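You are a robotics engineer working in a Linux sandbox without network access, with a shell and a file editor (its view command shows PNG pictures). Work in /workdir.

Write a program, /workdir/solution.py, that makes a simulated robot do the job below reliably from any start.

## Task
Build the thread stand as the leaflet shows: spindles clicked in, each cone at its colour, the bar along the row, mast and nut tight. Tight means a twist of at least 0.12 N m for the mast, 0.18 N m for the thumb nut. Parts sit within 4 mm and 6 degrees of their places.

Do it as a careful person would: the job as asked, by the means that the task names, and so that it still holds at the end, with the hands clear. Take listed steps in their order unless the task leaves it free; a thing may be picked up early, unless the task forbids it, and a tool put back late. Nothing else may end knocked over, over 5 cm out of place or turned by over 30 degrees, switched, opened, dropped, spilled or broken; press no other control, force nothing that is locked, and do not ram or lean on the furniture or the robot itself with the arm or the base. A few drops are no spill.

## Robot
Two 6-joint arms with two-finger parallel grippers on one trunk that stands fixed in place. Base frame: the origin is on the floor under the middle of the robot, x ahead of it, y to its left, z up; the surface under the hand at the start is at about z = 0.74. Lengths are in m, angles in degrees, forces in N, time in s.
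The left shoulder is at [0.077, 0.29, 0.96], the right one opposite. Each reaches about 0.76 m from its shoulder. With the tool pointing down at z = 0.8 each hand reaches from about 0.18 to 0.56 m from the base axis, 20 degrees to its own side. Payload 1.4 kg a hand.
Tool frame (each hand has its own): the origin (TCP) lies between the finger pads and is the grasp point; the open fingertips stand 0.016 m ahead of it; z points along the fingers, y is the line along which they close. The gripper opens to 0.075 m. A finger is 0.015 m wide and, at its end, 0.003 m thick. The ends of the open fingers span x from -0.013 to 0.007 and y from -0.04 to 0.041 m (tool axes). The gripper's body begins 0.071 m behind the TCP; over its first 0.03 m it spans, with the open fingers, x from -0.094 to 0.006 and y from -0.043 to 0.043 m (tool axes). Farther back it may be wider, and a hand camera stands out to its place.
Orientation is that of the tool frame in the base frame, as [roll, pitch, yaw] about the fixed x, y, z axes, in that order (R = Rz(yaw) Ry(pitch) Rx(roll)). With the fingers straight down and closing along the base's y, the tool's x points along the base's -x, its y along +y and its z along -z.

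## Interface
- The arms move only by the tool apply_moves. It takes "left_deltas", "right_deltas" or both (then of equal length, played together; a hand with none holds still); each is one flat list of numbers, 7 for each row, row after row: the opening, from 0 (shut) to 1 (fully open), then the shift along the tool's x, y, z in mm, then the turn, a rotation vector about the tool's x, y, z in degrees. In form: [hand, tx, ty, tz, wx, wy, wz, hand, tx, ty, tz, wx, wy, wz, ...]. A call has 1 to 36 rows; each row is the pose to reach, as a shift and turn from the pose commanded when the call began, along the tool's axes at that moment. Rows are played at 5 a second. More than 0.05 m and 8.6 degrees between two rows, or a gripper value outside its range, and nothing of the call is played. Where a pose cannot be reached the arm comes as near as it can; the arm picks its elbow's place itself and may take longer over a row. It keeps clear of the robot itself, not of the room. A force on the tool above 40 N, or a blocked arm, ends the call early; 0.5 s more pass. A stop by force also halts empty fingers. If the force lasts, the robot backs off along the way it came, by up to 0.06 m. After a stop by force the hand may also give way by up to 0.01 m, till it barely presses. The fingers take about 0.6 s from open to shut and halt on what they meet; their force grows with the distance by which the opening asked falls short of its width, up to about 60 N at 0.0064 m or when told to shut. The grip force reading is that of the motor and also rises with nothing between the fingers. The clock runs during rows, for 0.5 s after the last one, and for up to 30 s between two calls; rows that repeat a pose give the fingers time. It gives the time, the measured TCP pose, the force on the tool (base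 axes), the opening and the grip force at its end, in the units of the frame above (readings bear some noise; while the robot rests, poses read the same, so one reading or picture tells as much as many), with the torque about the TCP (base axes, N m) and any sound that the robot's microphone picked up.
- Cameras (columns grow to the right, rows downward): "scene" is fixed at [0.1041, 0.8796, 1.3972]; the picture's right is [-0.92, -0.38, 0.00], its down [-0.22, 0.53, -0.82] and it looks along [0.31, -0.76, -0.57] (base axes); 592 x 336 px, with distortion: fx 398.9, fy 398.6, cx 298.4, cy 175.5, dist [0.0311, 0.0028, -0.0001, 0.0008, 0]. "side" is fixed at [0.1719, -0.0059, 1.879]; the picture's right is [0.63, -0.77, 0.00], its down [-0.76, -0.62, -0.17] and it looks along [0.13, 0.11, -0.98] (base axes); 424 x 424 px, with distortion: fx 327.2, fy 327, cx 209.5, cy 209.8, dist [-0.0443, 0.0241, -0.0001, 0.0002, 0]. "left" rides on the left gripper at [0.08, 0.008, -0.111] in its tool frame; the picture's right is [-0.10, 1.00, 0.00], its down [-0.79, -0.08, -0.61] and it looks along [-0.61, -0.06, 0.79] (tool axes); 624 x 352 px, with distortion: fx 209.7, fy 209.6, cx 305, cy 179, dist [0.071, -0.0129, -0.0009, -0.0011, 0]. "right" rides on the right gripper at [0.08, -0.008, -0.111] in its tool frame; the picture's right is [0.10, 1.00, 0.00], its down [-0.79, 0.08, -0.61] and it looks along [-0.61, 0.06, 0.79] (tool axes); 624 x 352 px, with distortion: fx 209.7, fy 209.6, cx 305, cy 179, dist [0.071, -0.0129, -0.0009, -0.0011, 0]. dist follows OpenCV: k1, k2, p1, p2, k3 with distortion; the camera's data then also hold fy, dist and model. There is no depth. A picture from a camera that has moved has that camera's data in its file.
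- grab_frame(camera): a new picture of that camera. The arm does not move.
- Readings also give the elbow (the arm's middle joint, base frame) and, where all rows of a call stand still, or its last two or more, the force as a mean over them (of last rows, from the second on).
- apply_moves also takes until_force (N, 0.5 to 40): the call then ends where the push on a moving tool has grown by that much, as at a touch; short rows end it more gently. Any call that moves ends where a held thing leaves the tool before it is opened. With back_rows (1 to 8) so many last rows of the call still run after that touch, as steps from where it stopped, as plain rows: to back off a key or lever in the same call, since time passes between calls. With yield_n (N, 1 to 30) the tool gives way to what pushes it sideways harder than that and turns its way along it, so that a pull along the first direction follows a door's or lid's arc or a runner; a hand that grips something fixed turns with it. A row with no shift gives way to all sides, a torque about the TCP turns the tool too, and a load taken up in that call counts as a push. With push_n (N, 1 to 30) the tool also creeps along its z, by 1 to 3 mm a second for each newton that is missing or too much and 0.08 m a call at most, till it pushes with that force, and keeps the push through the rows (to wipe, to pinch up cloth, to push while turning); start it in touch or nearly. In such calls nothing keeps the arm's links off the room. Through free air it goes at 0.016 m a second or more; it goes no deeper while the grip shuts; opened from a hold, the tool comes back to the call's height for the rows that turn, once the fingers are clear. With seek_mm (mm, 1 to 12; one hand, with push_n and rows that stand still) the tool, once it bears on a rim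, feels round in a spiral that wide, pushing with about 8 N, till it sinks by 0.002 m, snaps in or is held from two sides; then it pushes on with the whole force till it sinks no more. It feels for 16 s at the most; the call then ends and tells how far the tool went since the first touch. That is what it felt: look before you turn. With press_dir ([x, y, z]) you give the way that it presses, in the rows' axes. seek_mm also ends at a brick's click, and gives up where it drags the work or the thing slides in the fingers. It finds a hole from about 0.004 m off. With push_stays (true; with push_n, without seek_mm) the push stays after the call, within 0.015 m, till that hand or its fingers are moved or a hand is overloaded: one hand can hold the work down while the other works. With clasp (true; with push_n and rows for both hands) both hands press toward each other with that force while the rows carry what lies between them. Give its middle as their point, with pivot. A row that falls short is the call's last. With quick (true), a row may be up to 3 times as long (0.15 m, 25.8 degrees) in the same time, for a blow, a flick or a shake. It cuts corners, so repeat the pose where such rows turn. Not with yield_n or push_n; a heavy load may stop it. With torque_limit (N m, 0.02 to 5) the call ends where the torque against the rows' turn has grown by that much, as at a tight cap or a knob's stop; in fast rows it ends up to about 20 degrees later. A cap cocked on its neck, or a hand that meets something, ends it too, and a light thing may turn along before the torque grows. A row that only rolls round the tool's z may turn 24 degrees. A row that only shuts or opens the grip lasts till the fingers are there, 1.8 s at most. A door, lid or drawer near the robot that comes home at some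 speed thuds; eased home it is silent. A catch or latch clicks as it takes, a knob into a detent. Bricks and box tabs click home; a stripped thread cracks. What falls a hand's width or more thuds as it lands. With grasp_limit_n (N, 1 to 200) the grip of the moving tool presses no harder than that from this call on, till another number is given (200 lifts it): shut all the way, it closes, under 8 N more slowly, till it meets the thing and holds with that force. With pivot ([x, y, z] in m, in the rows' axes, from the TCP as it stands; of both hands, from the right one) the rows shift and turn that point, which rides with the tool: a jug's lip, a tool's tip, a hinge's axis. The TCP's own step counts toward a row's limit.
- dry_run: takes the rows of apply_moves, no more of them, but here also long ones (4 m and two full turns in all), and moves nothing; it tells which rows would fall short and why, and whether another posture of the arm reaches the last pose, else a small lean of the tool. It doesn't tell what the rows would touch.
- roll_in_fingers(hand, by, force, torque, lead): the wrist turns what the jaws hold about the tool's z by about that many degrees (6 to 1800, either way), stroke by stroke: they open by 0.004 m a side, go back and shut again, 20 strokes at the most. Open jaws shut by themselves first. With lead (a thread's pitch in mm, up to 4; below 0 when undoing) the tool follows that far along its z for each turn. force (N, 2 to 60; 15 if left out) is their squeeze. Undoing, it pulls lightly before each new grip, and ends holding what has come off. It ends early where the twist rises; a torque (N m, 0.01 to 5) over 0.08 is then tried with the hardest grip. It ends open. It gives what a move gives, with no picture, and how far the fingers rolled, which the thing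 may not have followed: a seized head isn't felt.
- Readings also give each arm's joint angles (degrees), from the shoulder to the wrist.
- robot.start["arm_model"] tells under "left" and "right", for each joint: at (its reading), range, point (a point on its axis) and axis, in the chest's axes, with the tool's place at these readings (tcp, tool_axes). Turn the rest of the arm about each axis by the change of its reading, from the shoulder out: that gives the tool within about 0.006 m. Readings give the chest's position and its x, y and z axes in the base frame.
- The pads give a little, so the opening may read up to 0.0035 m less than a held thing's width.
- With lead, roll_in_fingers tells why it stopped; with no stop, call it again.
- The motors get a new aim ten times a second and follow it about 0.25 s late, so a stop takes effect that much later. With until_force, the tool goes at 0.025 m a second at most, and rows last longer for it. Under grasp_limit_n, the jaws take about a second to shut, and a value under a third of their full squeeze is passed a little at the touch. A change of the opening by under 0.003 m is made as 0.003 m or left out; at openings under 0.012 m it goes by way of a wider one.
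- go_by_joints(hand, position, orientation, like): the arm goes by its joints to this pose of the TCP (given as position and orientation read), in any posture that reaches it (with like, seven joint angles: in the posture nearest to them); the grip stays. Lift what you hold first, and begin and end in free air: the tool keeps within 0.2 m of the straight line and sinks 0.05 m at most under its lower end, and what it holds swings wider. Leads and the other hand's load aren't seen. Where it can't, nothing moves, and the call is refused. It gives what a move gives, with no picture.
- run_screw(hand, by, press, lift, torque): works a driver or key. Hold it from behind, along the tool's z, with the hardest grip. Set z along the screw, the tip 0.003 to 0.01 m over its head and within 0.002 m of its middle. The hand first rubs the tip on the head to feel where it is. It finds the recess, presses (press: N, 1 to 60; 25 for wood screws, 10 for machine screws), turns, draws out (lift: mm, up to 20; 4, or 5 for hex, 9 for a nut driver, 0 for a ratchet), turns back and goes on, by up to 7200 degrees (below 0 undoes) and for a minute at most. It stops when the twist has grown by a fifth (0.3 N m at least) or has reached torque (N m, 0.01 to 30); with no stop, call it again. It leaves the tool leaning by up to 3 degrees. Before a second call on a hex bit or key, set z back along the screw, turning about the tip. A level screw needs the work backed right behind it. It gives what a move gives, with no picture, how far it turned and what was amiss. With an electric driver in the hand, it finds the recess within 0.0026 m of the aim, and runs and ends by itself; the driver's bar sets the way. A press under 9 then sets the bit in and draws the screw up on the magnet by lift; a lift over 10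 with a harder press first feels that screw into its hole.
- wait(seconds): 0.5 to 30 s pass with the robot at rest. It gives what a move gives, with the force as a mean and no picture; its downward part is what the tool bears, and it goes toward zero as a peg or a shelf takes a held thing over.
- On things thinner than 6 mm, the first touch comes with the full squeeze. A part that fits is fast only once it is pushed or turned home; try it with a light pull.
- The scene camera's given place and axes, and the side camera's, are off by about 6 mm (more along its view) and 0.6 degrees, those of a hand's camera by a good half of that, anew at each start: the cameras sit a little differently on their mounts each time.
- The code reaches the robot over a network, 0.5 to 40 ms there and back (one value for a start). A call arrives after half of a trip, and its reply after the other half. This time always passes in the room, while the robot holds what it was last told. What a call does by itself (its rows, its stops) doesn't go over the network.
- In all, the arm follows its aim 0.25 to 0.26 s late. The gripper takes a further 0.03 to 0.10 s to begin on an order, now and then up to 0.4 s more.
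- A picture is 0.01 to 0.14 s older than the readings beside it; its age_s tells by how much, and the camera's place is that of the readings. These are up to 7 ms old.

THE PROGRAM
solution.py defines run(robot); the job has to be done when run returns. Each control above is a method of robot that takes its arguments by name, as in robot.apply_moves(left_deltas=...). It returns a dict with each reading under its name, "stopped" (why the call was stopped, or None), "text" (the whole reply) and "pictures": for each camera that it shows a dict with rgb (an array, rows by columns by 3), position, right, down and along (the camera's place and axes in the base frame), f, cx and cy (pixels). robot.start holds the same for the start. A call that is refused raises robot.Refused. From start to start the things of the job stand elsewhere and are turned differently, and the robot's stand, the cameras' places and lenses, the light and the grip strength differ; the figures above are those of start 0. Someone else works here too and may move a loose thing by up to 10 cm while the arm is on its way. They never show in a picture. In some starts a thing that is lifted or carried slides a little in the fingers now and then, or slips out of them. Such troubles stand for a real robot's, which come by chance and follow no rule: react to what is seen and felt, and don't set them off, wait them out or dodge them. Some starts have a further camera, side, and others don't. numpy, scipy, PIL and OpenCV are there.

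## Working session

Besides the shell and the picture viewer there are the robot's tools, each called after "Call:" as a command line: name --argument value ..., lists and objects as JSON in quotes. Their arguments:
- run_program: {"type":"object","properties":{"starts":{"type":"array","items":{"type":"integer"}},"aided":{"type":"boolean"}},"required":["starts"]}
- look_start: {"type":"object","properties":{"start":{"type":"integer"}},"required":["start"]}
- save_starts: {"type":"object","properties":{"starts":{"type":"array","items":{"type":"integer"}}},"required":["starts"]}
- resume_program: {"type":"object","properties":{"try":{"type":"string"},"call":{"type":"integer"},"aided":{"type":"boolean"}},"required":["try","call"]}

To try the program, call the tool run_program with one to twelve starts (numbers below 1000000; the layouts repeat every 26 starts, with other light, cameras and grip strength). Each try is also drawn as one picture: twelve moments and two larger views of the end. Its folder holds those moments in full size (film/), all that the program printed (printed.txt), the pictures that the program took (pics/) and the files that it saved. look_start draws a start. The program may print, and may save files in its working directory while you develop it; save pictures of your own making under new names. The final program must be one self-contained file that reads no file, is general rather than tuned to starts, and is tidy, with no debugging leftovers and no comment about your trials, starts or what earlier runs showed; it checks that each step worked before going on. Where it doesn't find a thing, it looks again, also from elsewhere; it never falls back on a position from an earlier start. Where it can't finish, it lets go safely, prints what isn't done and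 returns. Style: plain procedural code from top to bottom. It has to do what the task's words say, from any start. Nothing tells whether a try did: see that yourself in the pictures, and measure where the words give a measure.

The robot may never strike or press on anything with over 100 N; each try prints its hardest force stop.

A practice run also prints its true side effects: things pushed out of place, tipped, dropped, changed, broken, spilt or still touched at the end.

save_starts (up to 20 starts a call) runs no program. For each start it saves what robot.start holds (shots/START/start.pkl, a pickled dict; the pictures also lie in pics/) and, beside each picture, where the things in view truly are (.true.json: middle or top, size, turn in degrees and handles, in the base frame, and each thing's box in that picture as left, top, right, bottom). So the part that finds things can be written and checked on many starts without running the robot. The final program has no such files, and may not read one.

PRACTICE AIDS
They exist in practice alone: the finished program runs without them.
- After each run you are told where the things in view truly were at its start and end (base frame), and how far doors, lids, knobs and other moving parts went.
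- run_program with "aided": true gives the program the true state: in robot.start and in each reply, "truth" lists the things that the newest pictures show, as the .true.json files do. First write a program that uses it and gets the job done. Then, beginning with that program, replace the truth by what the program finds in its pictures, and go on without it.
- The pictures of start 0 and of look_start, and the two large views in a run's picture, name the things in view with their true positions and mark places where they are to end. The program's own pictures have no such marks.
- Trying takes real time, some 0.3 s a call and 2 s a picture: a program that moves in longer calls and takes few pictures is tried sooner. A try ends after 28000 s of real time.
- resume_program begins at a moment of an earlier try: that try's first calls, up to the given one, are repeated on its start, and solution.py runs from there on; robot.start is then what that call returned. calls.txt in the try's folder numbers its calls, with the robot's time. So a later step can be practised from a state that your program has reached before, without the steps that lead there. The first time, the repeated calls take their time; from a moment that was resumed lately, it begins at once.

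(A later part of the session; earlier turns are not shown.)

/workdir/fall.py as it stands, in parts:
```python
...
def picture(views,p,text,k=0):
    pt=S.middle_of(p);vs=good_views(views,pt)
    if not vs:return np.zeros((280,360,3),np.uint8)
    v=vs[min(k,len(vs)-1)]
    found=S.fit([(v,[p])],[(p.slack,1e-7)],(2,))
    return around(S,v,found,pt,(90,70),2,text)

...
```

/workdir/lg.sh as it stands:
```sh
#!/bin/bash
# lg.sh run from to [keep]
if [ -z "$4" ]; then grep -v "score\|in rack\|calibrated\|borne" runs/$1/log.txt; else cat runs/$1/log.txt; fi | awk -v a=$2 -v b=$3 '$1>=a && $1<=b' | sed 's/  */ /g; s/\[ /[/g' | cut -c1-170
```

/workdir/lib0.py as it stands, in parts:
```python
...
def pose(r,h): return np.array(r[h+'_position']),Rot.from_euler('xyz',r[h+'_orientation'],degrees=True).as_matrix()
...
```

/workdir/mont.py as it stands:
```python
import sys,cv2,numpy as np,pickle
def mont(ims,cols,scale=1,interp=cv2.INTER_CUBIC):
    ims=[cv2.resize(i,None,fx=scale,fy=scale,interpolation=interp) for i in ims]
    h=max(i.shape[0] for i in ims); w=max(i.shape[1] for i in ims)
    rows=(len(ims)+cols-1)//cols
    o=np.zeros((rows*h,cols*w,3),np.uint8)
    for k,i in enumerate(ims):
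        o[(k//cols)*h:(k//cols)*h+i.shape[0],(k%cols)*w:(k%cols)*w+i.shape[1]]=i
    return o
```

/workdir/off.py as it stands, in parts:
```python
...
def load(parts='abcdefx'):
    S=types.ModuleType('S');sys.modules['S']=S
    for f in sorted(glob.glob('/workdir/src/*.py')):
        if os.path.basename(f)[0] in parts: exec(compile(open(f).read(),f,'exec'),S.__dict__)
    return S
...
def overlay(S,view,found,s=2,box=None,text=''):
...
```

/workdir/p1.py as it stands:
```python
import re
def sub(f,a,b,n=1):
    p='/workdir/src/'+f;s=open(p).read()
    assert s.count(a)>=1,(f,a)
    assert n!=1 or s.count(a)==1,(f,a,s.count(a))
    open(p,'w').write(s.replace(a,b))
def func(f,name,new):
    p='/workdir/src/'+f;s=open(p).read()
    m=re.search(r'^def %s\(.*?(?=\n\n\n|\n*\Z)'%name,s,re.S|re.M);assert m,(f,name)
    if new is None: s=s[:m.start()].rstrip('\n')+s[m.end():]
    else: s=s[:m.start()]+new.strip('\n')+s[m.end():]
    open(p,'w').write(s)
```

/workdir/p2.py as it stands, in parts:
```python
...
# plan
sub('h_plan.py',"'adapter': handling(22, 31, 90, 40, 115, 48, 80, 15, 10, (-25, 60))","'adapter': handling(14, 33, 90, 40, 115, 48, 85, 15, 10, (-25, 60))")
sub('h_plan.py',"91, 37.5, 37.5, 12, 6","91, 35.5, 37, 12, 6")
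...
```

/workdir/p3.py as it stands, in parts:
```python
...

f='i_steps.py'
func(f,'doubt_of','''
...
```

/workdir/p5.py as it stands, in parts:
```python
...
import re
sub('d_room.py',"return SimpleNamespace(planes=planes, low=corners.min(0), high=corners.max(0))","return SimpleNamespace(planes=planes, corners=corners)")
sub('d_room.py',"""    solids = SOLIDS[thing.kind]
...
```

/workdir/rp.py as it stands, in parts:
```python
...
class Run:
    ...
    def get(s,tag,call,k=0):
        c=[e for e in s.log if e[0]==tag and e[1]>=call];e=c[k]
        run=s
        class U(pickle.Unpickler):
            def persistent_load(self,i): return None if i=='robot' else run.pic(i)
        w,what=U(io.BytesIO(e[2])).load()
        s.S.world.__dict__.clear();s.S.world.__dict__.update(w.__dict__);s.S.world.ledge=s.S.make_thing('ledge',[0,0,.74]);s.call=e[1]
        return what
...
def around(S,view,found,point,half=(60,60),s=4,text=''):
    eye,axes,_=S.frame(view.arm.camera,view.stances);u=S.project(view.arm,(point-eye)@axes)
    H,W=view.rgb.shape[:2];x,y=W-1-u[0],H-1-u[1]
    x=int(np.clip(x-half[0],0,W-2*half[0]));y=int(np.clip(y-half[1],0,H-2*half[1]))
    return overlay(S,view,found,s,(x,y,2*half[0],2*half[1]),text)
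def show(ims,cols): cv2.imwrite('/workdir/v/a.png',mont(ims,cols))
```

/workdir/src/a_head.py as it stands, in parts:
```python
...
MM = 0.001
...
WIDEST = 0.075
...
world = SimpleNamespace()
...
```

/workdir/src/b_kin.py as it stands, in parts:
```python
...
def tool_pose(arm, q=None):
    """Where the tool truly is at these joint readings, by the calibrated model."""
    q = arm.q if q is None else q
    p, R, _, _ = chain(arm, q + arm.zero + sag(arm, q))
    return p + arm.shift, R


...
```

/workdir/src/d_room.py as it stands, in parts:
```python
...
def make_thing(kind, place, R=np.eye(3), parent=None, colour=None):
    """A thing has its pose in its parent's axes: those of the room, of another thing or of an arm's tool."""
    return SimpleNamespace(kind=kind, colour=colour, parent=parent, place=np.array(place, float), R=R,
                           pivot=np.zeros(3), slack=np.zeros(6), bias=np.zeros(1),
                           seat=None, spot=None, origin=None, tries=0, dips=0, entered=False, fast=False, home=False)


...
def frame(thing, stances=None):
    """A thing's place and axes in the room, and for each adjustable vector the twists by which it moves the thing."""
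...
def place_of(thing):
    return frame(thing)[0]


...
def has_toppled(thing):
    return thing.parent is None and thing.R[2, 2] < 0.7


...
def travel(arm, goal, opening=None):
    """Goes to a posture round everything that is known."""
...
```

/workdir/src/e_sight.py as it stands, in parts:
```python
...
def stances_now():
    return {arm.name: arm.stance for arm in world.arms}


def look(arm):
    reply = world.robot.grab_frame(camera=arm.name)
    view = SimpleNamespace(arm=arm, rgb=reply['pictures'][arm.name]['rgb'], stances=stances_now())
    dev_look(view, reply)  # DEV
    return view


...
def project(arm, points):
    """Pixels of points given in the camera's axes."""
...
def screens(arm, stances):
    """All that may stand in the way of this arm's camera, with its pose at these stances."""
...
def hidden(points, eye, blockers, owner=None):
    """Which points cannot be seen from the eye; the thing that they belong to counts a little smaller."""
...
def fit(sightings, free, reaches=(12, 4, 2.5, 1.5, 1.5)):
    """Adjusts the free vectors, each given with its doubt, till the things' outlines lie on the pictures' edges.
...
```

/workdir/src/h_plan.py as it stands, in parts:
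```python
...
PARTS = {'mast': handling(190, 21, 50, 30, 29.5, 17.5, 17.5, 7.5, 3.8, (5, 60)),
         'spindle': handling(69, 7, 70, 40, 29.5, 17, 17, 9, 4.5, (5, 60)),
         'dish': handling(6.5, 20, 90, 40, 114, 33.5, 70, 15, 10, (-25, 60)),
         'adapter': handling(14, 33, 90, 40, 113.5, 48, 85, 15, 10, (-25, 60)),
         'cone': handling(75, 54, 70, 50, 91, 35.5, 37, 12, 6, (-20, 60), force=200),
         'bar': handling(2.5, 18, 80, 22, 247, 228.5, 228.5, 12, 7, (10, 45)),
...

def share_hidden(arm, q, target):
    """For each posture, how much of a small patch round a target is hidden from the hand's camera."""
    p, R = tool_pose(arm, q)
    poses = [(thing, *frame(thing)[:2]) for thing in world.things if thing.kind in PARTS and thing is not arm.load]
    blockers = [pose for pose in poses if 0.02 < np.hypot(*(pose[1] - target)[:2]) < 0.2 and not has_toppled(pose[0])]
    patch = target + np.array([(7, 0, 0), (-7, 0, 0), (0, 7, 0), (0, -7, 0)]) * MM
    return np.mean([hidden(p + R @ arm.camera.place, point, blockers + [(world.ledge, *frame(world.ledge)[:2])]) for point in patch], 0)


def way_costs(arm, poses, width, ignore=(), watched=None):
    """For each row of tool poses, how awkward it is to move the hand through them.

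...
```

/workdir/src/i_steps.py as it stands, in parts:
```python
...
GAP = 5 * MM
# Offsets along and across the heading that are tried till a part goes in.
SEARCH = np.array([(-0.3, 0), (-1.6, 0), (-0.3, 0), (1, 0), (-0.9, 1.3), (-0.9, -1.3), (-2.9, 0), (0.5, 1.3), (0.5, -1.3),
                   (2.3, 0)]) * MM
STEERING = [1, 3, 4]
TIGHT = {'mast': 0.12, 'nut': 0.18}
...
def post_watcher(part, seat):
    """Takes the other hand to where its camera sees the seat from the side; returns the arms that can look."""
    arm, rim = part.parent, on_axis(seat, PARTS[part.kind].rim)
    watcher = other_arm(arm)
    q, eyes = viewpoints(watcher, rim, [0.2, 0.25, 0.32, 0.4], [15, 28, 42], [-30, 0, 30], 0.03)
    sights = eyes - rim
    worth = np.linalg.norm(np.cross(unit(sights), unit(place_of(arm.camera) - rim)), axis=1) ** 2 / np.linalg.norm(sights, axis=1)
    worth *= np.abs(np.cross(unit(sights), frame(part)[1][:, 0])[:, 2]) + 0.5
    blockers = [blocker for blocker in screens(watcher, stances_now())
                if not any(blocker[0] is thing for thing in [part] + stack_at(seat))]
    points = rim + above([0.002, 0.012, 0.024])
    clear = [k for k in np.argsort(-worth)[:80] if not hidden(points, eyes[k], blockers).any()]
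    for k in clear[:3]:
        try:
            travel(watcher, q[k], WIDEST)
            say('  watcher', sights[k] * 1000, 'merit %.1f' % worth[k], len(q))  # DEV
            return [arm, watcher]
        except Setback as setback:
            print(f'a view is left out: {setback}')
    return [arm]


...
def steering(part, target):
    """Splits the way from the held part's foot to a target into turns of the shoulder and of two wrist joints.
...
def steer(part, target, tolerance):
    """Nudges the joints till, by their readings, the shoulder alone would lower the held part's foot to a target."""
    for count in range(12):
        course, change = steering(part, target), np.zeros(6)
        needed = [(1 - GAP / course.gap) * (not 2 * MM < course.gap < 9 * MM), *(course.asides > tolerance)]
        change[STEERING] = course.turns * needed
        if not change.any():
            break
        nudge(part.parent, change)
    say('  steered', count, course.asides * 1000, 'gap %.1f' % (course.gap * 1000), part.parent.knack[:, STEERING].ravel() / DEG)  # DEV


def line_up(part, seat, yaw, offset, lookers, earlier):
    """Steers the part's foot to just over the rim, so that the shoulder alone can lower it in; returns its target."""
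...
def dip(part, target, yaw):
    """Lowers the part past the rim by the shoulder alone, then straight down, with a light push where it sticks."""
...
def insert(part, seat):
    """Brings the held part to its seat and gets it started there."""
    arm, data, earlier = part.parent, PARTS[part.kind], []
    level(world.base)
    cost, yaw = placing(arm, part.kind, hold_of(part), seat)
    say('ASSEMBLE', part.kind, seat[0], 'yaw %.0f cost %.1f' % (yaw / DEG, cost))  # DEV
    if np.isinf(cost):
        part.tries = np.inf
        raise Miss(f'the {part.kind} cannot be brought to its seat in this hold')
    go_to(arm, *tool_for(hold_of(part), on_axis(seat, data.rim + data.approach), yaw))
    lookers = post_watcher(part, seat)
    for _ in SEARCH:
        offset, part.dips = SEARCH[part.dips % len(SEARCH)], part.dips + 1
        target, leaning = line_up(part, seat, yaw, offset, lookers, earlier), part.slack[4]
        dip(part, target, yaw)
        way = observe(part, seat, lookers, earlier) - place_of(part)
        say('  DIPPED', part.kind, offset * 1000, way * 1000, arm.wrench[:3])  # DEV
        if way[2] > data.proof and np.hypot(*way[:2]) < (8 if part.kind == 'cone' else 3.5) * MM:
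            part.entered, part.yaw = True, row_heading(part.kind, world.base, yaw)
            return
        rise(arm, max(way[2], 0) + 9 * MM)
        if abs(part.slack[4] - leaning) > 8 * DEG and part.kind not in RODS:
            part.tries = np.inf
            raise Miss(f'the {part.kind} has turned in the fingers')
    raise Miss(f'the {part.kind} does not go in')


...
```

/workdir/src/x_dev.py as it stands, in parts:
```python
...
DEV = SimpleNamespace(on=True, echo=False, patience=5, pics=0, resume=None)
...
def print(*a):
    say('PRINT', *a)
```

View /workdir/v/a.png

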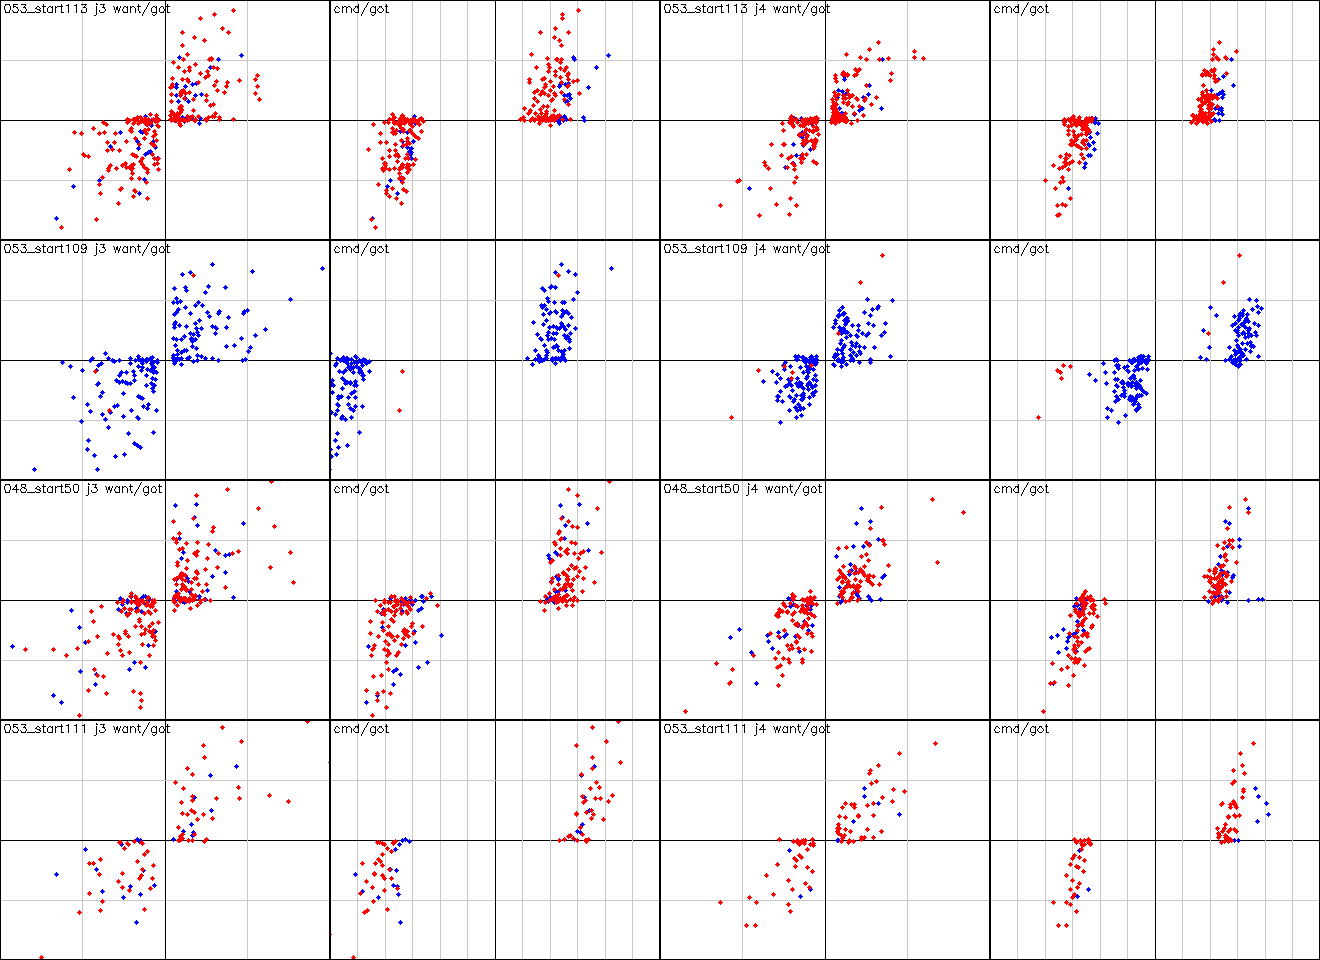

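```bash
cd /workdir; awk '$1>=116 && $1<=440' runs/053_start113/log.txt | grep -B7 "DIPPED" | grep -v "stuck\|steered" | sed 's/  */ /g' | cut -c1-150 | head -40; echo; awk '$1>=148 && $1<=760' runs/053_start109/log.txt | grep -v "borne\|stuck\|steered" | awk '/ASSEMBLE|watcher|DIPPED|PRINT|TAKE|held|SET/{print; next} /way/{w=$0} / dip /{if(w){print w; print; w=""}}' | sed 's/  */ /g' | cut -c1-150
```

```text
 139 381.8 way [-2.82 -1.23 -7.4 ] miss 0.81 askew [ 0.12 -0.13] hold [-0.01 0. -1.89] [-0.33 -0.47 -0. ]
 140 384.4 dip [ 0.61 -0.76 -0.48] [-0.2 0.3 -0.2]
 142 388.0 dip [ 1.52 -3.56 -1.63] [0.1 0.9 5.5]
 144 391.6 dip [ 1.52 -3.99 -1.62] [0.4 1.4 6.1]
 147 394.0 borne base 0.89/0.77 mast 0.62/0.52
 147 394.0 DIPPED mast [-0.3 0. ] [-0.46 -0.25 -0.89] [1.9 1.3 3.7]
--
 277 573.2 way [-1.86 -1.47 -7.1 ] miss 0.50 askew [ 0.12 -0.07] hold [-0.62 -0.04 -1.61] [-0.29 -0.62 -0. ]
 278 575.8 dip [-0.22 -0.24 0.03] [ 0.6 -1.4 -0.6]
 280 579.6 dip [ 0.72 -2.64 -1.15] [1.9 1.4 7.6]
 282 583.2 dip [ 0.24 -2.75 -1.31] [2.1 1.1 8.4]
 285 585.6 borne base 0.89/0.74 mast 0.68/0.49
 285 585.6 DIPPED mast [-0.3 0. ] [ 0.33 -0.94 0.38] [0.1 0.2 3.6]

 148 462.6 held 0.0108 [ 0.34 -0.12 -0.01] [-0.07 -0.08 -0. ]
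 150 468.4 held 0.0108 [ 4.35 -0.08 -0.16] [-0.1 0.29 -0.02]
 168 506.4 held 0.0209 [-0.41 -0.18 2.1 ] [ 0.18 -0.69 0.01]
 168 506.4 ASSEMBLE mast 0.0 yaw -7 cost 0.3
 170 519.0 watcher [ -0. -241.48 64.7 ] merit 5.8 101
 219 576.8 PRINT setback: the mast cannot be lined up
 221 583.2 ASSEMBLE mast 0.0 yaw -7 cost 1.4
 225 601.6 watcher [ -0. -241.48 64.7 ] merit 5.7 100
 236 612.1 way [-2.31 2.07 -8.07] miss 0.38 askew [ 0.21 -0.05] hold [0.02 0.01 2.05] [-0.28 -1.47 -0.01]
 237 614.6 dip [-0.05 0.35 -0.18] [-0.2 0.8 -0.2]
 244 624.5 DIPPED mast [-1.6 0. ] [-2.11 -0.75 0.73] [ 0.6 -0.5 1.4]
 272 656.2 way [-2.82 2.27 -7.74] miss 0.56 askew [ 0.04 -0.15] hold [-0.52 0.01 2.27] [-0.16 1.54 0.01]
 273 658.8 dip [ 0.03 0.09 -0.72] [-1. 0.1 -0.2]
 280 668.0 DIPPED mast [-0.3 0. ] [-3.4 6.97 -0.31] [ 0. -1. 3.2]
 298 687.4 way [-2.66 2.9 -8.63] miss 0.33 askew [-0.05 -0.16] hold [-0.67 -0.08 2.28] [-0.09 2.74 0.01]
 299 690.0 dip [ 0.89 0.67 -0.41] [ 0.6 0.6 -0.1]
 306 699.2 DIPPED mast [1. 0.] [-4.97 5.99 -0.46] [0.4 0.3 2.5]
 373 782.2 way [-2.1 3.48 -8.92] miss 0.90 askew [ 0.08 -0.32] hold [-1.23 -0.11 2.3 ] [-0.13 4.69 0.02]
 374 784.7 dip [-0.41 -0.6 -0.21] [0.1 0.1 0.5]
 381 794.6 DIPPED mast [-0.9 1.3] [-5.18 5.86 0.05] [-1.3 0.5 1.4]
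 395 807.7 way [-1.55 1.26 -3.73] miss 0.45 askew [-0.78 -0.98] hold [-1.54 -0.07 2.43] [-0.16 4.78 0.02]
 396 810.2 dip [0.78 0.19 0. ] [-1.1 0.1 -0.6]
 403 819.5 DIPPED mast [-0.9 -1.3] [-6.58 9.02 -0.31] [-1.2 1.1 0.7]
 458 884.5 way [-1.59 2.42 -6.22] miss 0.51 askew [-0.4 -0.79] hold [-1.48 -0.04 2.35] [-0.15 5.79 0.02]
 459 887.1 dip [-0.24 -0.52 -0.16] [-0.5 -0.1 0. ]
 466 896.7 DIPPED mast [-2.9 0. ] [-5.18 9.4 -0.2 ] [0.2 0.4 2. ]
 491 924.4 way [-0.8 0.8 -2.75] miss 0.09 askew [-0.75 -0.86] hold [-1.98 -0.11 2.36] [-0.07 6.19 0.02]
 492 927.0 dip [ 0.32 0.09 -0.35] [0.1 0.1 0.2]
 499 936.4 DIPPED mast [0.5 1.3] [-8.31 7.41 -0.38] [0.3 0.6 1.1]
 532 973.2 way [-1.84 0.94 -5.68] miss 0.86 askew [-0.63 -0.51] hold [-1.87 -0.12 2.4 ] [-0.1 6.74 0.03]
 533 975.8 dip [ 0.08 1.68 -1.02] [-1. 1. 0.4]
 540 985.0 DIPPED mast [ 0.5 -1.3] [-6.1 4.87 0.08] [-0.6 0. 0.7]
 557 1002.8 way [-2.71 2.23 -8.04] miss 0.47 askew [-0.41 -0.36] hold [-1.06 -0.09 2.36] [-0.04 7.18 0.01]
 558 1005.4 dip [ 0.46 0.4 -0.38] [-1.2 -0.3 -0.9]
 565 1014.6 DIPPED mast [2.3 0. ] [-4.58 13.1 4.38] [0.1 0.2 0.7]
 610 1068.1 way [-2.24 1.85 -6.77] miss 0.37 askew [-0. -0.44] hold [-1.73 -0.12 2.42] [-0.09 7.29 0.03]
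 611 1070.7 dip [ 0.44 0.19 -0.07] [-0.5 0.9 0. ]
 618 1080.4 DIPPED mast [-0.3 0. ] [-8.62 10.48 5.9 ] [-0.4 1.8 -0.4]
 619 1082.5 PRINT setback: the mast does not go in
 621 1089.0 ASSEMBLE mast 0.0 yaw -37 cost 1.8
 625 1108.3 watcher [-120.74 -209.13 64.7 ] merit 5.7 129
 654 1143.9 way [-2. 1.65 -6.13] miss 0.13 askew [-0.08 -0.29] hold [-0.98 -0.05 2.2 ] [ 0.41 8. -0.07]
 655 1146.5 dip [-1.32 -0.49 -0.87] [-0.2 0.1 1. ]
 658 1148.8 DIPPED mast [-1.6 0. ] [-0.74 -0.45 6.45] [-3. 2.4 0.8]
 740 1360.3 TAKE spindle None left tilt 0 at 69 pitch 40 lean 0 draw 0 yaw -30
 752 1389.1 held 0.007 [ 0.3 -0.04 0.89] [-0.04 0.11 -0. ]
 752 1389.1 ASSEMBLE spindle -0.056 yaw -81 cost 0.5
 755 1396.2 PRINT setback: dev drop
```

```bash
cd /workdir; cat /tmp/ov.py; export OMP_NUM_THREADS=1 OPENBLAS_NUM_THREADS=1; python3 /tmp/ov.py 053_start109 30 236 244 272 280
```

```text
import sys
sys.path.insert(0,'/workdir')
from rp import *
S=load('abcdefghijx');S.DEV.on=False
R=Run(sys.argv[1],S);ims=[]
for c in sys.argv[3:]:
    sightings,free,reaches=R.get('fit',int(c))
    found=S.fit(sightings,free,reaches)
    part=sightings[-1][1][-1]
    for v,_ in sightings[-2:]:
        ims.append(around(S,v,[e for e in found if e.view is v],S.place_of(part)+S.frame(part)[1][:,2]*float(sys.argv[2])/1000,(55,55),3,'%s %s'%(R.call,v.arm.name)))
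show(ims,4)
```

View /workdir/v/a.png

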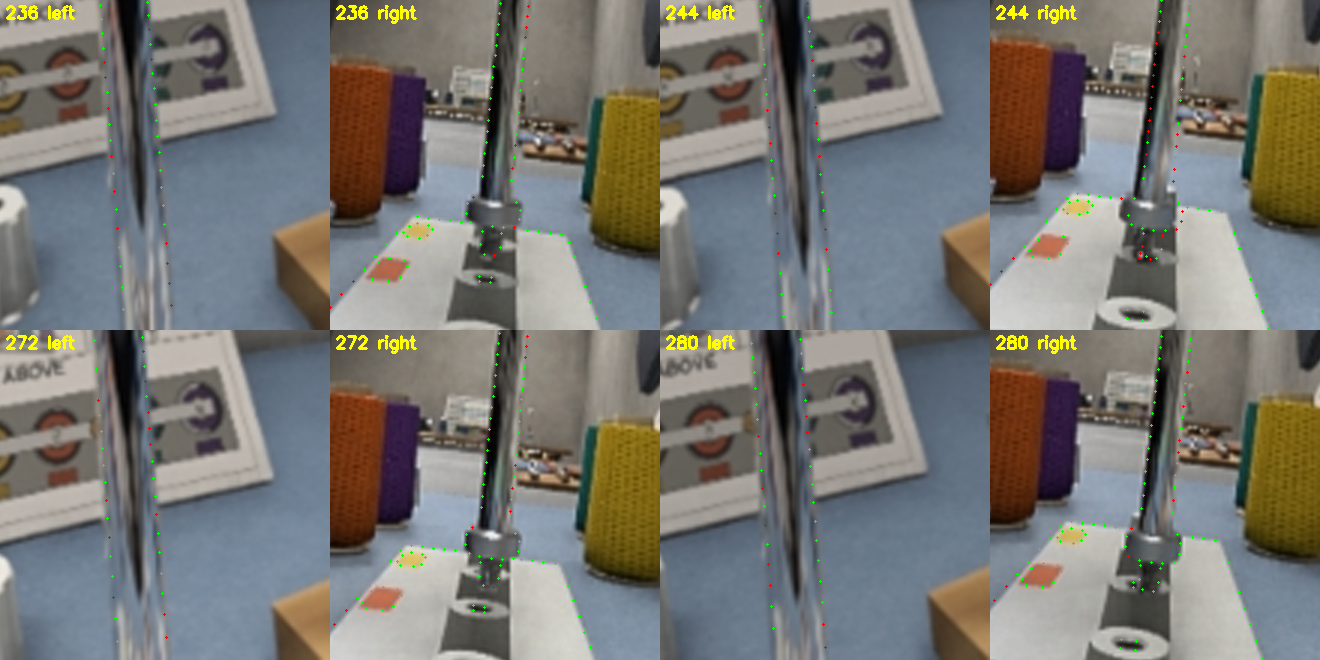

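```bash
cd /workdir; cat > /tmp/ow.py <<'EOF'
import sys
sys.path.insert(0,'/workdir')
from rp import *
S=load('abcdefghijx');S.DEV.on=False
ims=[]
for a in sys.argv[1:]:
    run,c=a.split(',')
    R=Run(run,S)
    sightings,free,reaches=R.get('fit',int(c))
    found=S.fit(sightings,free,reaches)
    for v,_ in sightings[-2:]:
        ims.append(overlay(S,v,[e for e in found if e.view is v],1.1,(0,0,624,352),'%s %s'%(R.call,v.arm.name)))
show(ims,2)
EOF
export OMP_NUM_THREADS=1 OPENBLAS_NUM_THREADS=1; grep -A12 "def overlay" off.py; python3 /tmp/ow.py 053_start109,272 053_start109,654 053_start113,277
```

```text
def overlay(S,view,found,s=2,box=None,text=''):
    im=(S.image_of(view)*150).clip(0,255).astype('u1')[...,::-1];im=cv2.resize(im,None,fx=s,fy=s,interpolation=cv2.INTER_CUBIC)
    for e in found:
        if e.view is view:
            for u,b in zip(e.pixels,getattr(e,'borne',np.ones(len(e.pixels)))):cv2.circle(im,tuple(int(round((x+.5)*s-.5)) for x in u),1+(s>5),(0,255,0) if b>.4 else (0,0,255),-1)
    im=im[::-1,::-1]
    if box: x,y,w,h=[int(v*s) for v in box];im=im[y:y+h,x:x+w]
    im=im.copy();cv2.putText(im,text,(5,18),0,0.55,(0,255,255),2);return im
```

View /workdir/v/a.png

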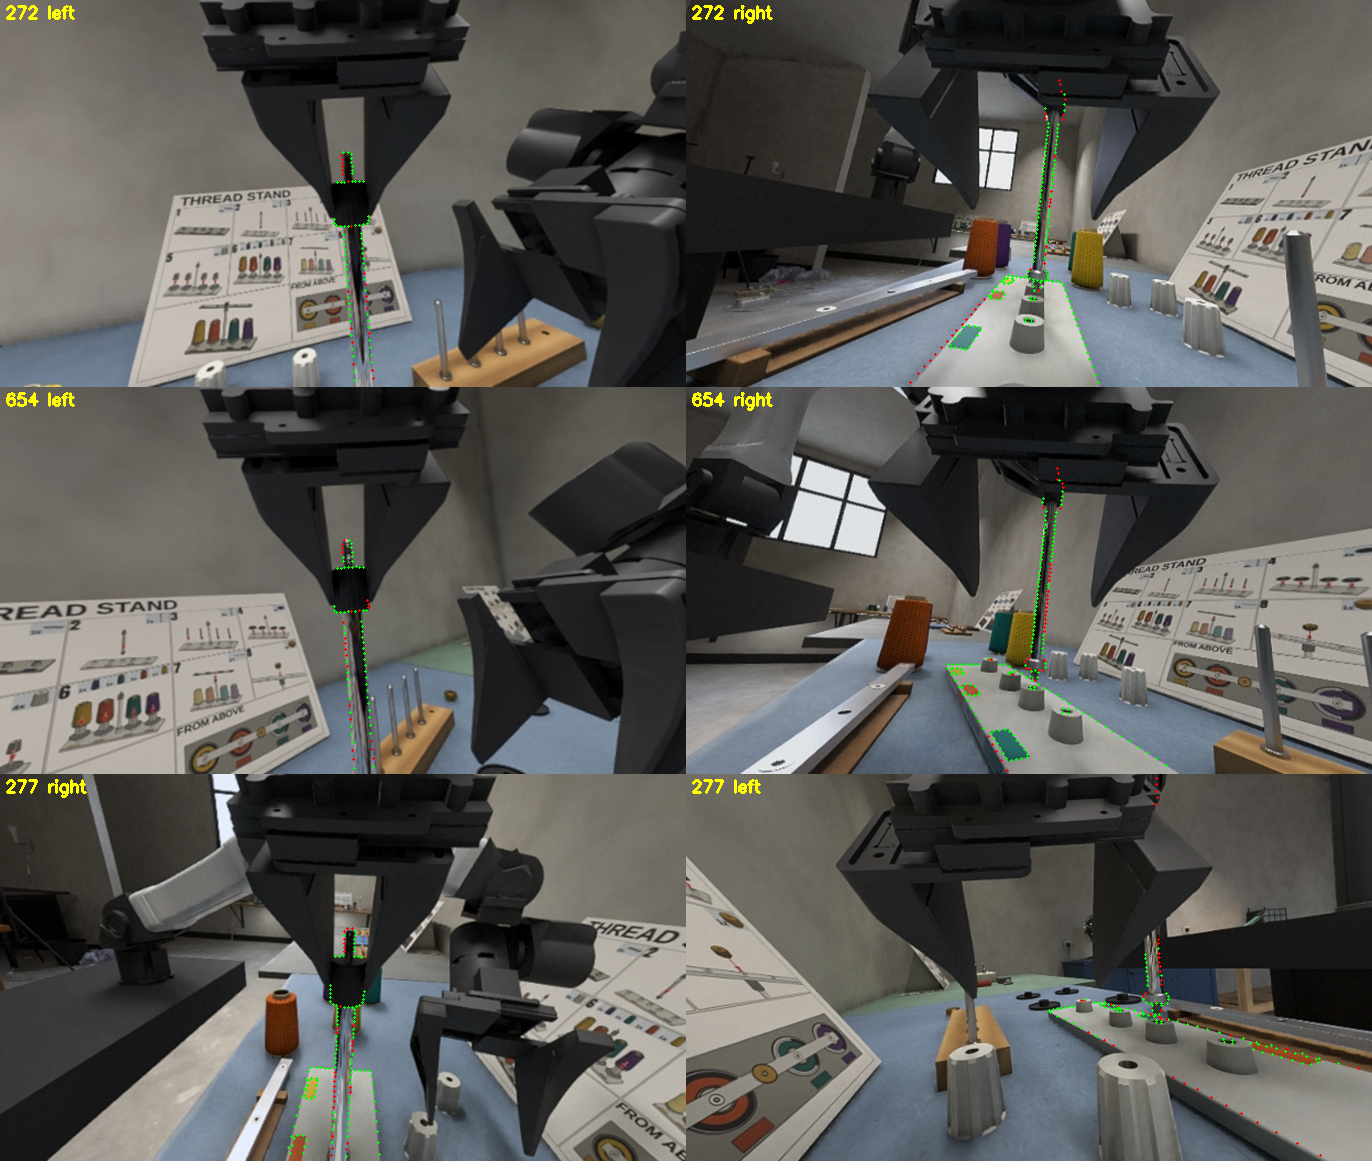

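```bash
cd /workdir; cat > /tmp/oz.py <<'EOF'
import sys
sys.path.insert(0,'/workdir')
from rp import *
S=load('abcdefghijx');S.DEV.on=False
R=Run(sys.argv[1],S);ims=[]
for c in sys.argv[3:]:
    sightings,free,reaches=R.get('fit',int(c))
    found=S.fit(sightings,free,reaches)
    part=sightings[-1][1][-1]
    for v,_ in sightings[-1:]:
        ims.append(around(S,v,[e for e in found if e.view is v],S.place_of(part)+S.frame(part)[1][:,2]*float(sys.argv[2])/1000,(28,28),6,'%s %s'%(R.call,v.arm.name)))
show(ims,4)
EOF
export OMP_NUM_THREADS=1 OPENBLAS_NUM_THREADS=1; awk '$1>=440 && $1<=700' runs/053_start113/log.txt | grep -v "borne\|stuck\|steered\|score" | awk '/ASSEMBLE|watcher|DIPPED|PRINT|TAKE|held|SET/{print; next} /way/{w=$0} / dip /{if(w){print w; print; w=""}}' | sed 's/  */ /g' | cut -c1-150;  python3 /tmp/oz.py 053_start113 5 139 147 277 285
```

```text
 462 851.3 ASSEMBLE mast 0.0 yaw 85 cost 0.4
 465 875.2 watcher [170.75 170.75 64.7 ] merit 4.5 98
 512 935.5 way [ -3.38 -3.26 -10. ] miss 0.83 askew [-0.46 0.33] hold [-0.36 -0.09 -1.86] [-0.23 -0.9 -0. ]
 513 938.1 dip [-0.35 1.81 0.23] [-0.3 -0.9 -1.6]
 520 947.9 DIPPED mast [-0.9 -1.3] [-1.53 0.04 -0.76] [ 1.6 -0.2 1.6]
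 543 974.8 way [-2.36 -2.19 -6.45] miss 0.63 askew [ 0.17 -0.13] hold [-1.02 -0.09 -1.36] [-0.29 -0.67 0. ]
 544 977.4 dip [0.1 0.77 0.11] [-0.8 -0.3 -1.6]
 551 987.0 DIPPED mast [-2.9 0. ] [-1.11 0.66 -0.86] [-0.6 0.9 1.4]
 581 1022.0 way [-0.84 -1.35 -3.78] miss 0.52 askew [ 0.51 -0.75] hold [-0.63 -0.05 -1.66] [-0.16 -0.04 -0. ]
 582 1024.6 dip [0.67 0.66 2.55] [-0.8 -0.3 -1. ]
 587 1030.2 DIPPED mast [0.5 1.3] [-1.01 -0.64 6.32] [-0.9 0. -1.1]
 681 1269.5 TAKE spindle None right tilt 0 at 69 pitch 35 lean 0 draw 0 yaw 46
 694 1307.3 held 0.007 [ 0.39 -0.02 1.49] [ 0.03 0.51 -0. ]
 694 1307.3 ASSEMBLE spindle -0.14 yaw 54 cost 0.2
 697 1314.7 PRINT setback: dev drop
```

View /workdir/v/a.png

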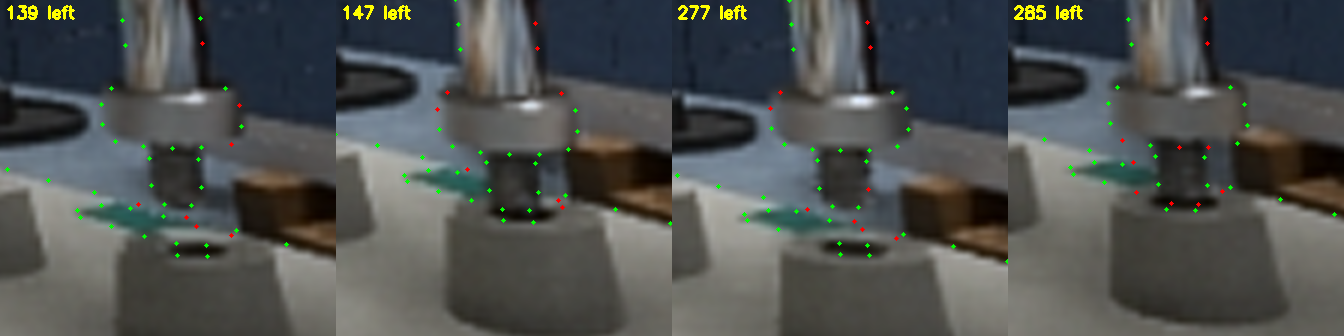

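```bash
cd /workdir; cat > /tmp/st.py <<'EOF'
import glob,re,collections,sys
T=collections.defaultdict(list)
for f in sorted(glob.glob('/workdir/runs/0[45]*/log.txt')):
    if f.split('/')[-2][:3] < '043': continue
    kind=None; n=0; pitch=None; first=None
    for l in open(f):
        w=l.split()
        if len(w)<3: continue
        if w[2] in('TAKE','PASS'):
            if n: T[kind,pitch].append(n)
            n=0; kind=w[3]; pitch=int(w[w.index('pitch')+1])
            if w[2]=='TAKE' and 'tilt' in w and w[w.index('tilt')+1]!='0': pitch=99
        if w[2]=='DIPPED': n+=1
    if n: T[kind,pitch].append(n)
for kind in ['mast','spindle','dish','adapter','cone','bar','nut']:
    print(kind,' | '.join('%d: %d%s'%(p,len(v),[x for x in v if x>1] or '') for (k,p),v in sorted(T.items()) if k==kind))
EOF
python3 /tmp/st.py
```

```text
mast -25: 1[2] | -20: 2 | 20: 1 | 30: 9[3] | 35: 22[5, 7, 5] | 40: 4 | 45: 4 | 50: 6[2, 11]
spindle -20: 4[5, 2] | 5: 2 | 20: 8 | 25: 7 | 30: 23[2] | 35: 23[8] | 40: 42[4, 2, 2, 2, 2, 4] | 45: 7 | 50: 9 | 99: 1[2]
dish -25: 1 | -15: 5 | 5: 1 | 25: 37 | 30: 15[4] | 35: 3 | 40: 41[7, 2, 2, 2] | 45: 4[2]
adapter -20: 5[2] | 0: 1 | 5: 4 | 10: 1 | 15: 2 | 20: 4 | 25: 23[4] | 30: 13 | 35: 9[2] | 40: 33[3, 2] | 45: 6[2, 2] | 55: 1
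cone -20: 2 | 5: 6 | 10: 3 | 15: 5 | 20: 2 | 25: 19 | 30: 11 | 35: 10 | 40: 14 | 45: 1 | 50: 1 | 55: 2 | 60: 5
bar 30: 12[2] | 35: 9[3, 2] | 40: 2 | 45: 3
nut 30: 6[3, 3] | 35: 4[9] | 40: 4[10, 2] | 45: 5[3] | 50: 3
```

```bash
cd /workdir; cat > /tmp/st.py <<'EOF'
import glob,re,collections,sys,numpy as np
for f in sorted(glob.glob('/workdir/runs/0[45]*/log.txt')):
    if f.split('/')[-2][:3] < '046': continue
    kind=None; seq=[]; n=0
    def out():
        if n>1: print(f.split('/')[-2],kind,pitch,' '.join(seq))
    for l in open(f):
        w=l.replace('[',' ').replace(']',' ').split()
        if len(w)<3: continue
        if w[2] in('TAKE','PASS'):
            out(); n=0; seq=[]; kind=w[3]; pitch=int(w[w.index('pitch')+1])
        if w[2]=='ASSEMBLE': yaw=float(w[6]); seq.append('@%s'%w[0])
        if w[2]=='watcher': seq.append('w%d,%d'%((np.degrees(np.arctan2(float(w[4]),float(w[3])))-yaw+180)%360-180,np.linalg.norm([float(x) for x in w[3:6]])))
        if w[2]=='DIPPED': n+=1; seq.append('(%s,%s:%.0f)'%(w[4],w[5],float(w[8])))
    out()
EOF
python3 /tmp/st.py
```

```text
046_start13 nut 30 @1011 w72,249 (-0.3,0.:-1) (-1.6,0.:-2) (-0.3,0.:2)
046_start15 nut 40 @1228 w69,249 (-0.3,0.:-2) (-1.6,0.:0) @1326 w69,249 (1.,0.:-3) (-0.9,1.3:0) (-0.9,-1.3:1) (-2.9,0.:-0) (0.5,1.3:1) (0.5,-1.3:1) (2.3,0.:1) (-0.3,0.:2)
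046_start2 adapter 40 @667 w-69,249 (-0.3,0.:4) (-1.6,0.:7) (-0.3,0.:9) @805 w-84,249
046_start21 adapter 45 @750 w76,320 (-0.3,0.:4) (-1.6,0.:11)
046_start23 dish 40 @404 w92,319 (-0.3,0.:3) (-1.6,0.:15)
046_start3 mast 30 @69 w-32,319 (-0.3,0.:7) (-1.6,0.:-0) (-0.3,0.:5)
048_start45 adapter 40 @629 w88,320 (-0.3,0.:14) @678 w98,320 (-1.6,0.:15)
048_start50 nut 30 @1173 w81,249 (-0.3,0.:2) (-1.6,0.:-1) (-0.3,0.:3)
049_start13 bar 30 @275 w48,319 @318 w32,319 (-1.6,0.:1) (-0.3,0.:12)
050_start12 spindle -20 @463 w-107,249 (-0.3,0.:-2) (-1.6,0.:-2) @602 w-77,249 (1.,0.:8) @673 w-67,250 (-0.9,1.3:5) (-0.9,-1.3:6) @749
050_start2 spindle -20 @443 w84,249 (-0.3,0.:9) (-1.6,0.:8)
050_start3 adapter -20 @665 w-91,249 (-1.6,0.:3) (-0.3,0.:15) @700 w-91,249
050_start4 bar 35 @927 w-48,249 (-0.3,0.:1) (-1.6,0.:1) (-0.3,0.:14)
050_start5 mast -25 @133 w63,249 (-0.3,0.:-1) (-1.6,0.:6)
050_start5 nut 45 @892 w68,249 (-0.3,0.:7) @930 w72,249 (-1.6,0.:5) (-0.3,0.:9)
050_start9 nut 40 @954 w79,249 (-0.3,0.:10) @1010 w69,249 (-1.6,0.:2)
052_start17 mast 35 @201 w-93,249 (-0.3,0.:-0) (-1.6,0.:-0) (-0.3,0.:1) @443 w-83,249 (-0.9,1.3:-0) (-0.9,-1.3:5)
052_start24 mast 35 @313 w47,249 (-0.3,0.:5) (-1.6,0.:6) @415 w47,249 (-0.3,0.:8) @439 w47,249 (1.,0.:-6) (-0.9,1.3:-3) (-0.9,-1.3:-4) @594 w37,249 (0.5,1.3:-5)
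053_start104 dish 40 @458 w-86,249 @503 w-82,249 (-1.6,0.:0) (-0.3,0.:15)
053_start106 mast 50 @251 w-77,249 (-0.3,0.:7) (-1.6,0.:5)
053_start106 spindle -30 @502 w86,319 (-0.3,0.:9) @530 w72,249 (-1.6,0.:9)
053_start108 bar 35 @680 w-32,319 (-0.3,0.:12) (-1.6,0.:7)
053_start109 mast 50 @168 w-83,249 @221 w-83,249 (-1.6,0.:1) (-0.3,0.:-0) (1.,0.:-0) (-0.9,1.3:0) (-0.9,-1.3:-0) (-2.9,0.:-0) (0.5,1.3:-0) (0.5,-1.3:0) (2.3,0.:4) (-0.3,0.:6) @621 w-82,249 (-1.6,0.:6)
053_start113 mast 35 @116 w-40,249 (-0.3,0.:-1) @224 w-40,249 (-0.3,0.:0) @361 w-40,249 @462 w-40,249 (-0.9,-1.3:-1) (-2.9,0.:-1) (0.5,1.3:6)
053_start113 adapter 25 @896 w-86,319 (-0.3,0.:2) (-1.6,0.:2) (-0.3,0.:2) (1.,0.:12)
```

```bash
cd /workdir; cat > /tmp/e.py <<'EOF'
from p1 import *
sub('i_steps.py', """    for count in range(12):
        course, change = steering(part, target), np.zeros(6)
        needed = [(1 - GAP / course.gap) * (not 2 * MM < course.gap < 9 * MM), *(course.asides > tolerance)]
""", """    for count in range(30):
        course, change = steering(part, target), np.zeros(6)
        needed = [(1 - GAP / course.gap) * (not 2 * MM < course.gap < 9 * MM), *(course.asides > tolerance * (1 + count / 20))]
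""")
sub('i_steps.py', """SEARCH = np.array([(-0.3, 0), (-1.6, 0), (-0.3, 0), (1, 0), (-0.9, 1.3), (-0.9, -1.3), (-2.9, 0), (0.5, 1.3), (0.5, -1.3),
                   (2.3, 0)]) * MM
""", """SEARCH = np.array([(-0.3, 0), (-1.6, 0), (-0.5, 1.2), (-0.5, -1.2), (1, 0), (-0.3, 0), (-1.6, -1.2), (-1.6, 1.2), (-2.9, 0),
                   (1, -1.2), (-0.3, 0), (1, 1.2), (-0.3, 2.4), (-0.3, -2.4), (2.3, 0)]) * MM
""")
sub('i_steps.py', """    for _ in SEARCH:
        offset, part.dips = SEARCH[part.dips % len(SEARCH)], part.dips + 1
        target, leaning = line_up(part, seat, yaw, offset, lookers, earlier), part.slack[4]
        dip(part, target, yaw)
""", """    for _ in range(5):
        offset = SEARCH[part.dips % len(SEARCH)]
        target, leaning = line_up(part, seat, yaw, offset, lookers, earlier), part.slack[4]
        part.dips += 1
        dip(part, target, yaw)
""")
sub('i_steps.py', '''"""Takes the other hand to where its camera sees the seat from the side; returns the arms that can look."""''',
 '''"""Takes the other hand to where its camera sees the seat from the side, a new side each time; returns the arms that can look."""''')
sub('i_steps.py', """    blockers = [blocker for blocker in screens(watcher, stances_now())
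""", """    for eye in part.watched_from:
        worth *= np.clip(np.linalg.norm(eyes - eye, axis=1) / 0.15, 0.4, 1)
    blockers = [blocker for blocker in screens(watcher, stances_now())
""")
sub('i_steps.py', """            travel(watcher, q[k], WIDEST)
""", """            travel(watcher, q[k], WIDEST)
            part.watched_from.append(eyes[k])
""")
sub('d_room.py', """                           pivot=np.zeros(3), slack=np.zeros(6), bias=np.zeros(1),
""", """                           pivot=np.zeros(3), slack=np.zeros(6), bias=np.zeros(1), watched_from=[],
""")
func('h_plan.py','share_hidden','''
def share_hidden(arm, q, target):
    """For each posture, how much of a small patch round a target is hidden from the hand's camera or out of its picture."""
    p, R = tool_pose(arm, q)
    poses = [(thing, *frame(thing)[:2]) for thing in world.things if thing.kind in PARTS and thing is not arm.load]
    blockers = [pose for pose in poses if 0.02 < np.hypot(*(pose[1] - target)[:2]) < 0.2 and not has_toppled(pose[0])]
    eyes, patch = p + R @ arm.camera.place, target + np.array([(7, 0, 0), (-7, 0, 0), (0, 7, 0), (0, -7, 0)]) * MM
    covered = np.mean([hidden(eyes, point, blockers + [(world.ledge, *frame(world.ledge)[:2])]) for point in patch], 0)
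    pixels = project(arm, np.einsum('nk,nkj->nj', target - eyes, R @ arm.camera.R))
    return np.clip((np.abs(pixels - arm.centre) - arm.centre).max(1) / 100, covered, 1)
''')
EOF
PYTHONPATH=. python3 /tmp/e.py; ./lg.sh 053_start106 413 590 | grep -v "way \|steered\|dip\|stuck\|pose\|  dish\| at 30\|hover" | cut -c1-140 | head -50
```

```text
 413 1113.8 PRINT setback: dev drop
 485 1365.2 plan rescue spindle 63 of 199 ['4.6', '5.2', '7.3']
 485 1365.2 TAKE spindle None right tilt 92 at 58 pitch -30 lean -0 draw 0 yaw 160
 495 1399.1 at 0 [-1.15 -0.21 -2.75] [-4.44 -1.48 -1.05]
 497 1401.0 at 0 [-0.33 -0.37 -0.04] [-3.54 -1.45 -0.89]
 498 1403.8 down [0.66 0.49 0.49] [0.9 0.9 0. ]
 502 1413.1 held 0.007 [0.75 -0. -0.77] [0.07 0.05 -0. ]
 502 1413.1 ASSEMBLE spindle 0.14 yaw 33 cost 0.1
 506 1436.7 watcher [-141.27 244.69 150.23] merit 4.2 69
 520 1451.9 DIPPED spindle [-0.3 0. ] [0.33 -0.53 9.1 ] [-0.6 0.1 -1.1]
 524 1468.0 lowered to 18.5 [-0.02 0.54 1.17] [0. 0.1 -0.2]
 525 1469.6 press 14 [0.7 1.5 8.5 0.05 -0.08 0. ] []
 529 1476.7 pull [-0.22 -0.15 9.21] [0.1 -0.2 0.9]
 530 1478.8 PRINT setback: the spindle has not taken hold
 530 1478.8 ASSEMBLE spindle 0.14 yaw 63 cost 0.8
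 533 1495.5 watcher [-170.75 170.75 64.7 ] merit 5.5 89
 547 1510.0 DIPPED spindle [-1.6 0. ] [-0.44 -1.62 8.73] [0.4 -0.4 -0.9]
 551 1526.3 lowered to 18.5 [0.78 1.04 0.98] [-0.8 -0.4 -1.9]
 552 1527.9 press 14 [0.3 -0.5 8.6 0.06 -0.05 -0.02] []
 553 1529.2 press 21 [-0.2 -0.2 13.9 0.12 -0.07 -0.04] []
 554 1530.6 press 27 [-2.2 -3.5 20.3 0.05 -0.03 -0.04] []
 558 1537.7 pull [-0.46 -0.18 8.79] [0.9 0.6 -0.3]
 559 1539.9 PRINT setback: the spindle has not taken hold
 559 1539.9 FAILED spindle
 588 1614.6 SET DOWN spindle [320. 150. 740.] [0. 0. 1.] yaw 50
```

```bash
cd /workdir; ./lg.sh 053_start108 370 500 1 | grep -v "way \|steered\|dip\|stuck\| pose \|score\|in rack" | cut -c1-140 | head -60
```

```text
 373 993.3 plan rescue spindle 23 of 2999 ['18.0', '18.3', '18.7']
 373 993.3 TAKE spindle None right tilt -92 at 44 pitch 30 lean -0 draw -0 yaw 114
 376 1029.1 borne spindle 0.49
 376 1029.1 at hover [-1.83 0.8 1.95]
 378 1032.1 borne spindle 0.48
 378 1032.1 at 30 [-1.02 0.21 0.29]
 383 1039.4 borne spindle 0.36
 383 1039.4 at 0 [0.52 -1.36 0.37] [1.85 4.06 2.23]
 384 1042.1 down [-1.15 -1.75 -0.95] [-1.5 -0.4 0.9]
 388 1050.9 borne spindle 0.43
 388 1050.9 borne spindle 0.47
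 388 1050.9 held 0.0063 [-0.19 0.1 0.54] [-0.26 -0.83 -0.01]
 388 1050.9 PASS spindle cost 2.9 pitch 5 at 69 yaw 75 [21.18 1.32 113.05 -23.47 76.45 95.98]
 391 1062.0 borne spindle 0.45
 391 1062.0 POSE JUMPS 4 [-1.67 0.07 0.66] [-0.57 0.92 0.01] [-1.61 -0.16 0.23] [0.02 7.51 0.01] [5.26 3.19 2.25 2.48 3.16 0.48 0.57 3.37 3.
 391 1062.0 borne spindle 0.66
 391 1062.0 held 0.0063 [-1.61 -0.13 0.16] [0.05 7.46 0.01]
 393 1070.0 borne spindle 0.31
 393 1070.0 PRINT setback: the spindle is not where it was
 427 1155.1 PASS spindle cost 5.1 pitch 50 at 69 yaw 0 [29.37 13.31 88.13 29.47 65.32 100.11]
 429 1172.0 borne spindle 0.60
 429 1172.0 POSE JUMPS 4 [-0.98 -0.07 0.27] [-0.04 4.48 0.01] [-0.74 0.19 0.63] [-0.4 -7.09 -0.07] [2.92 3.01 3.69 2.75 3.1 2.06 3.2 3.23 3.
 429 1172.0 borne spindle 0.54
 429 1172.0 held 0.0063 [-0.9 0.26 1.01] [-0.33 -6.21 -0.06]
 432 1184.7 borne spindle 0.72
 432 1184.7 at hover [4.46 8.04 -4.15]
 434 1187.1 borne spindle 0.63
 434 1187.1 at 30 [1.99 -0.82 -2.01]
 437 1191.5 borne spindle 0.61
 437 1191.5 at 0 [-1.29 1.86 0.46] [-0.3 0.03 0.47]
 441 1196.3 borne spindle 0.60
 441 1196.3 at 0 [1.45 -2.52 -0.7 ] [-0.63 0.04 0.49]
 445 1201.0 borne spindle 0.62
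 445 1201.0 at 0 [0.94 0.64 -0.54] [-0.48 0.03 0.22]
 446 1202.5 width 0.0126
 447 1203.8 PRINT setback: the fingers did not close on the spindle
 483 1288.6 PASS spindle cost 6.8 pitch 35 at 69 yaw 0 [9.09 12.35 122.43 8.19 54.33 57.08]
 485 1305.3 borne spindle 0.63
 485 1305.3 borne spindle 0.67
 485 1305.3 held 0.0066 [-1.08 0.12 0.54] [-0.13 0.22 -0. ]
 488 1322.0 borne spindle 0.63
 488 1322.0 at hover [-1.72 -2.9 0.43]
 491 1326.1 borne spindle 0.60
 491 1326.1 at 30 [-0.8 -1.3 -0.12]
 494 1330.7 borne spindle 0.67
 494 1330.7 at 0 [-0.74 -0.14 0.69] [-1.34 0.12 -0.93]
 495 1332.1 width 0.0126
 496 1333.5 PRINT setback: the fingers did not close on the spindle
 496 1333.5 FAILED spindle
```

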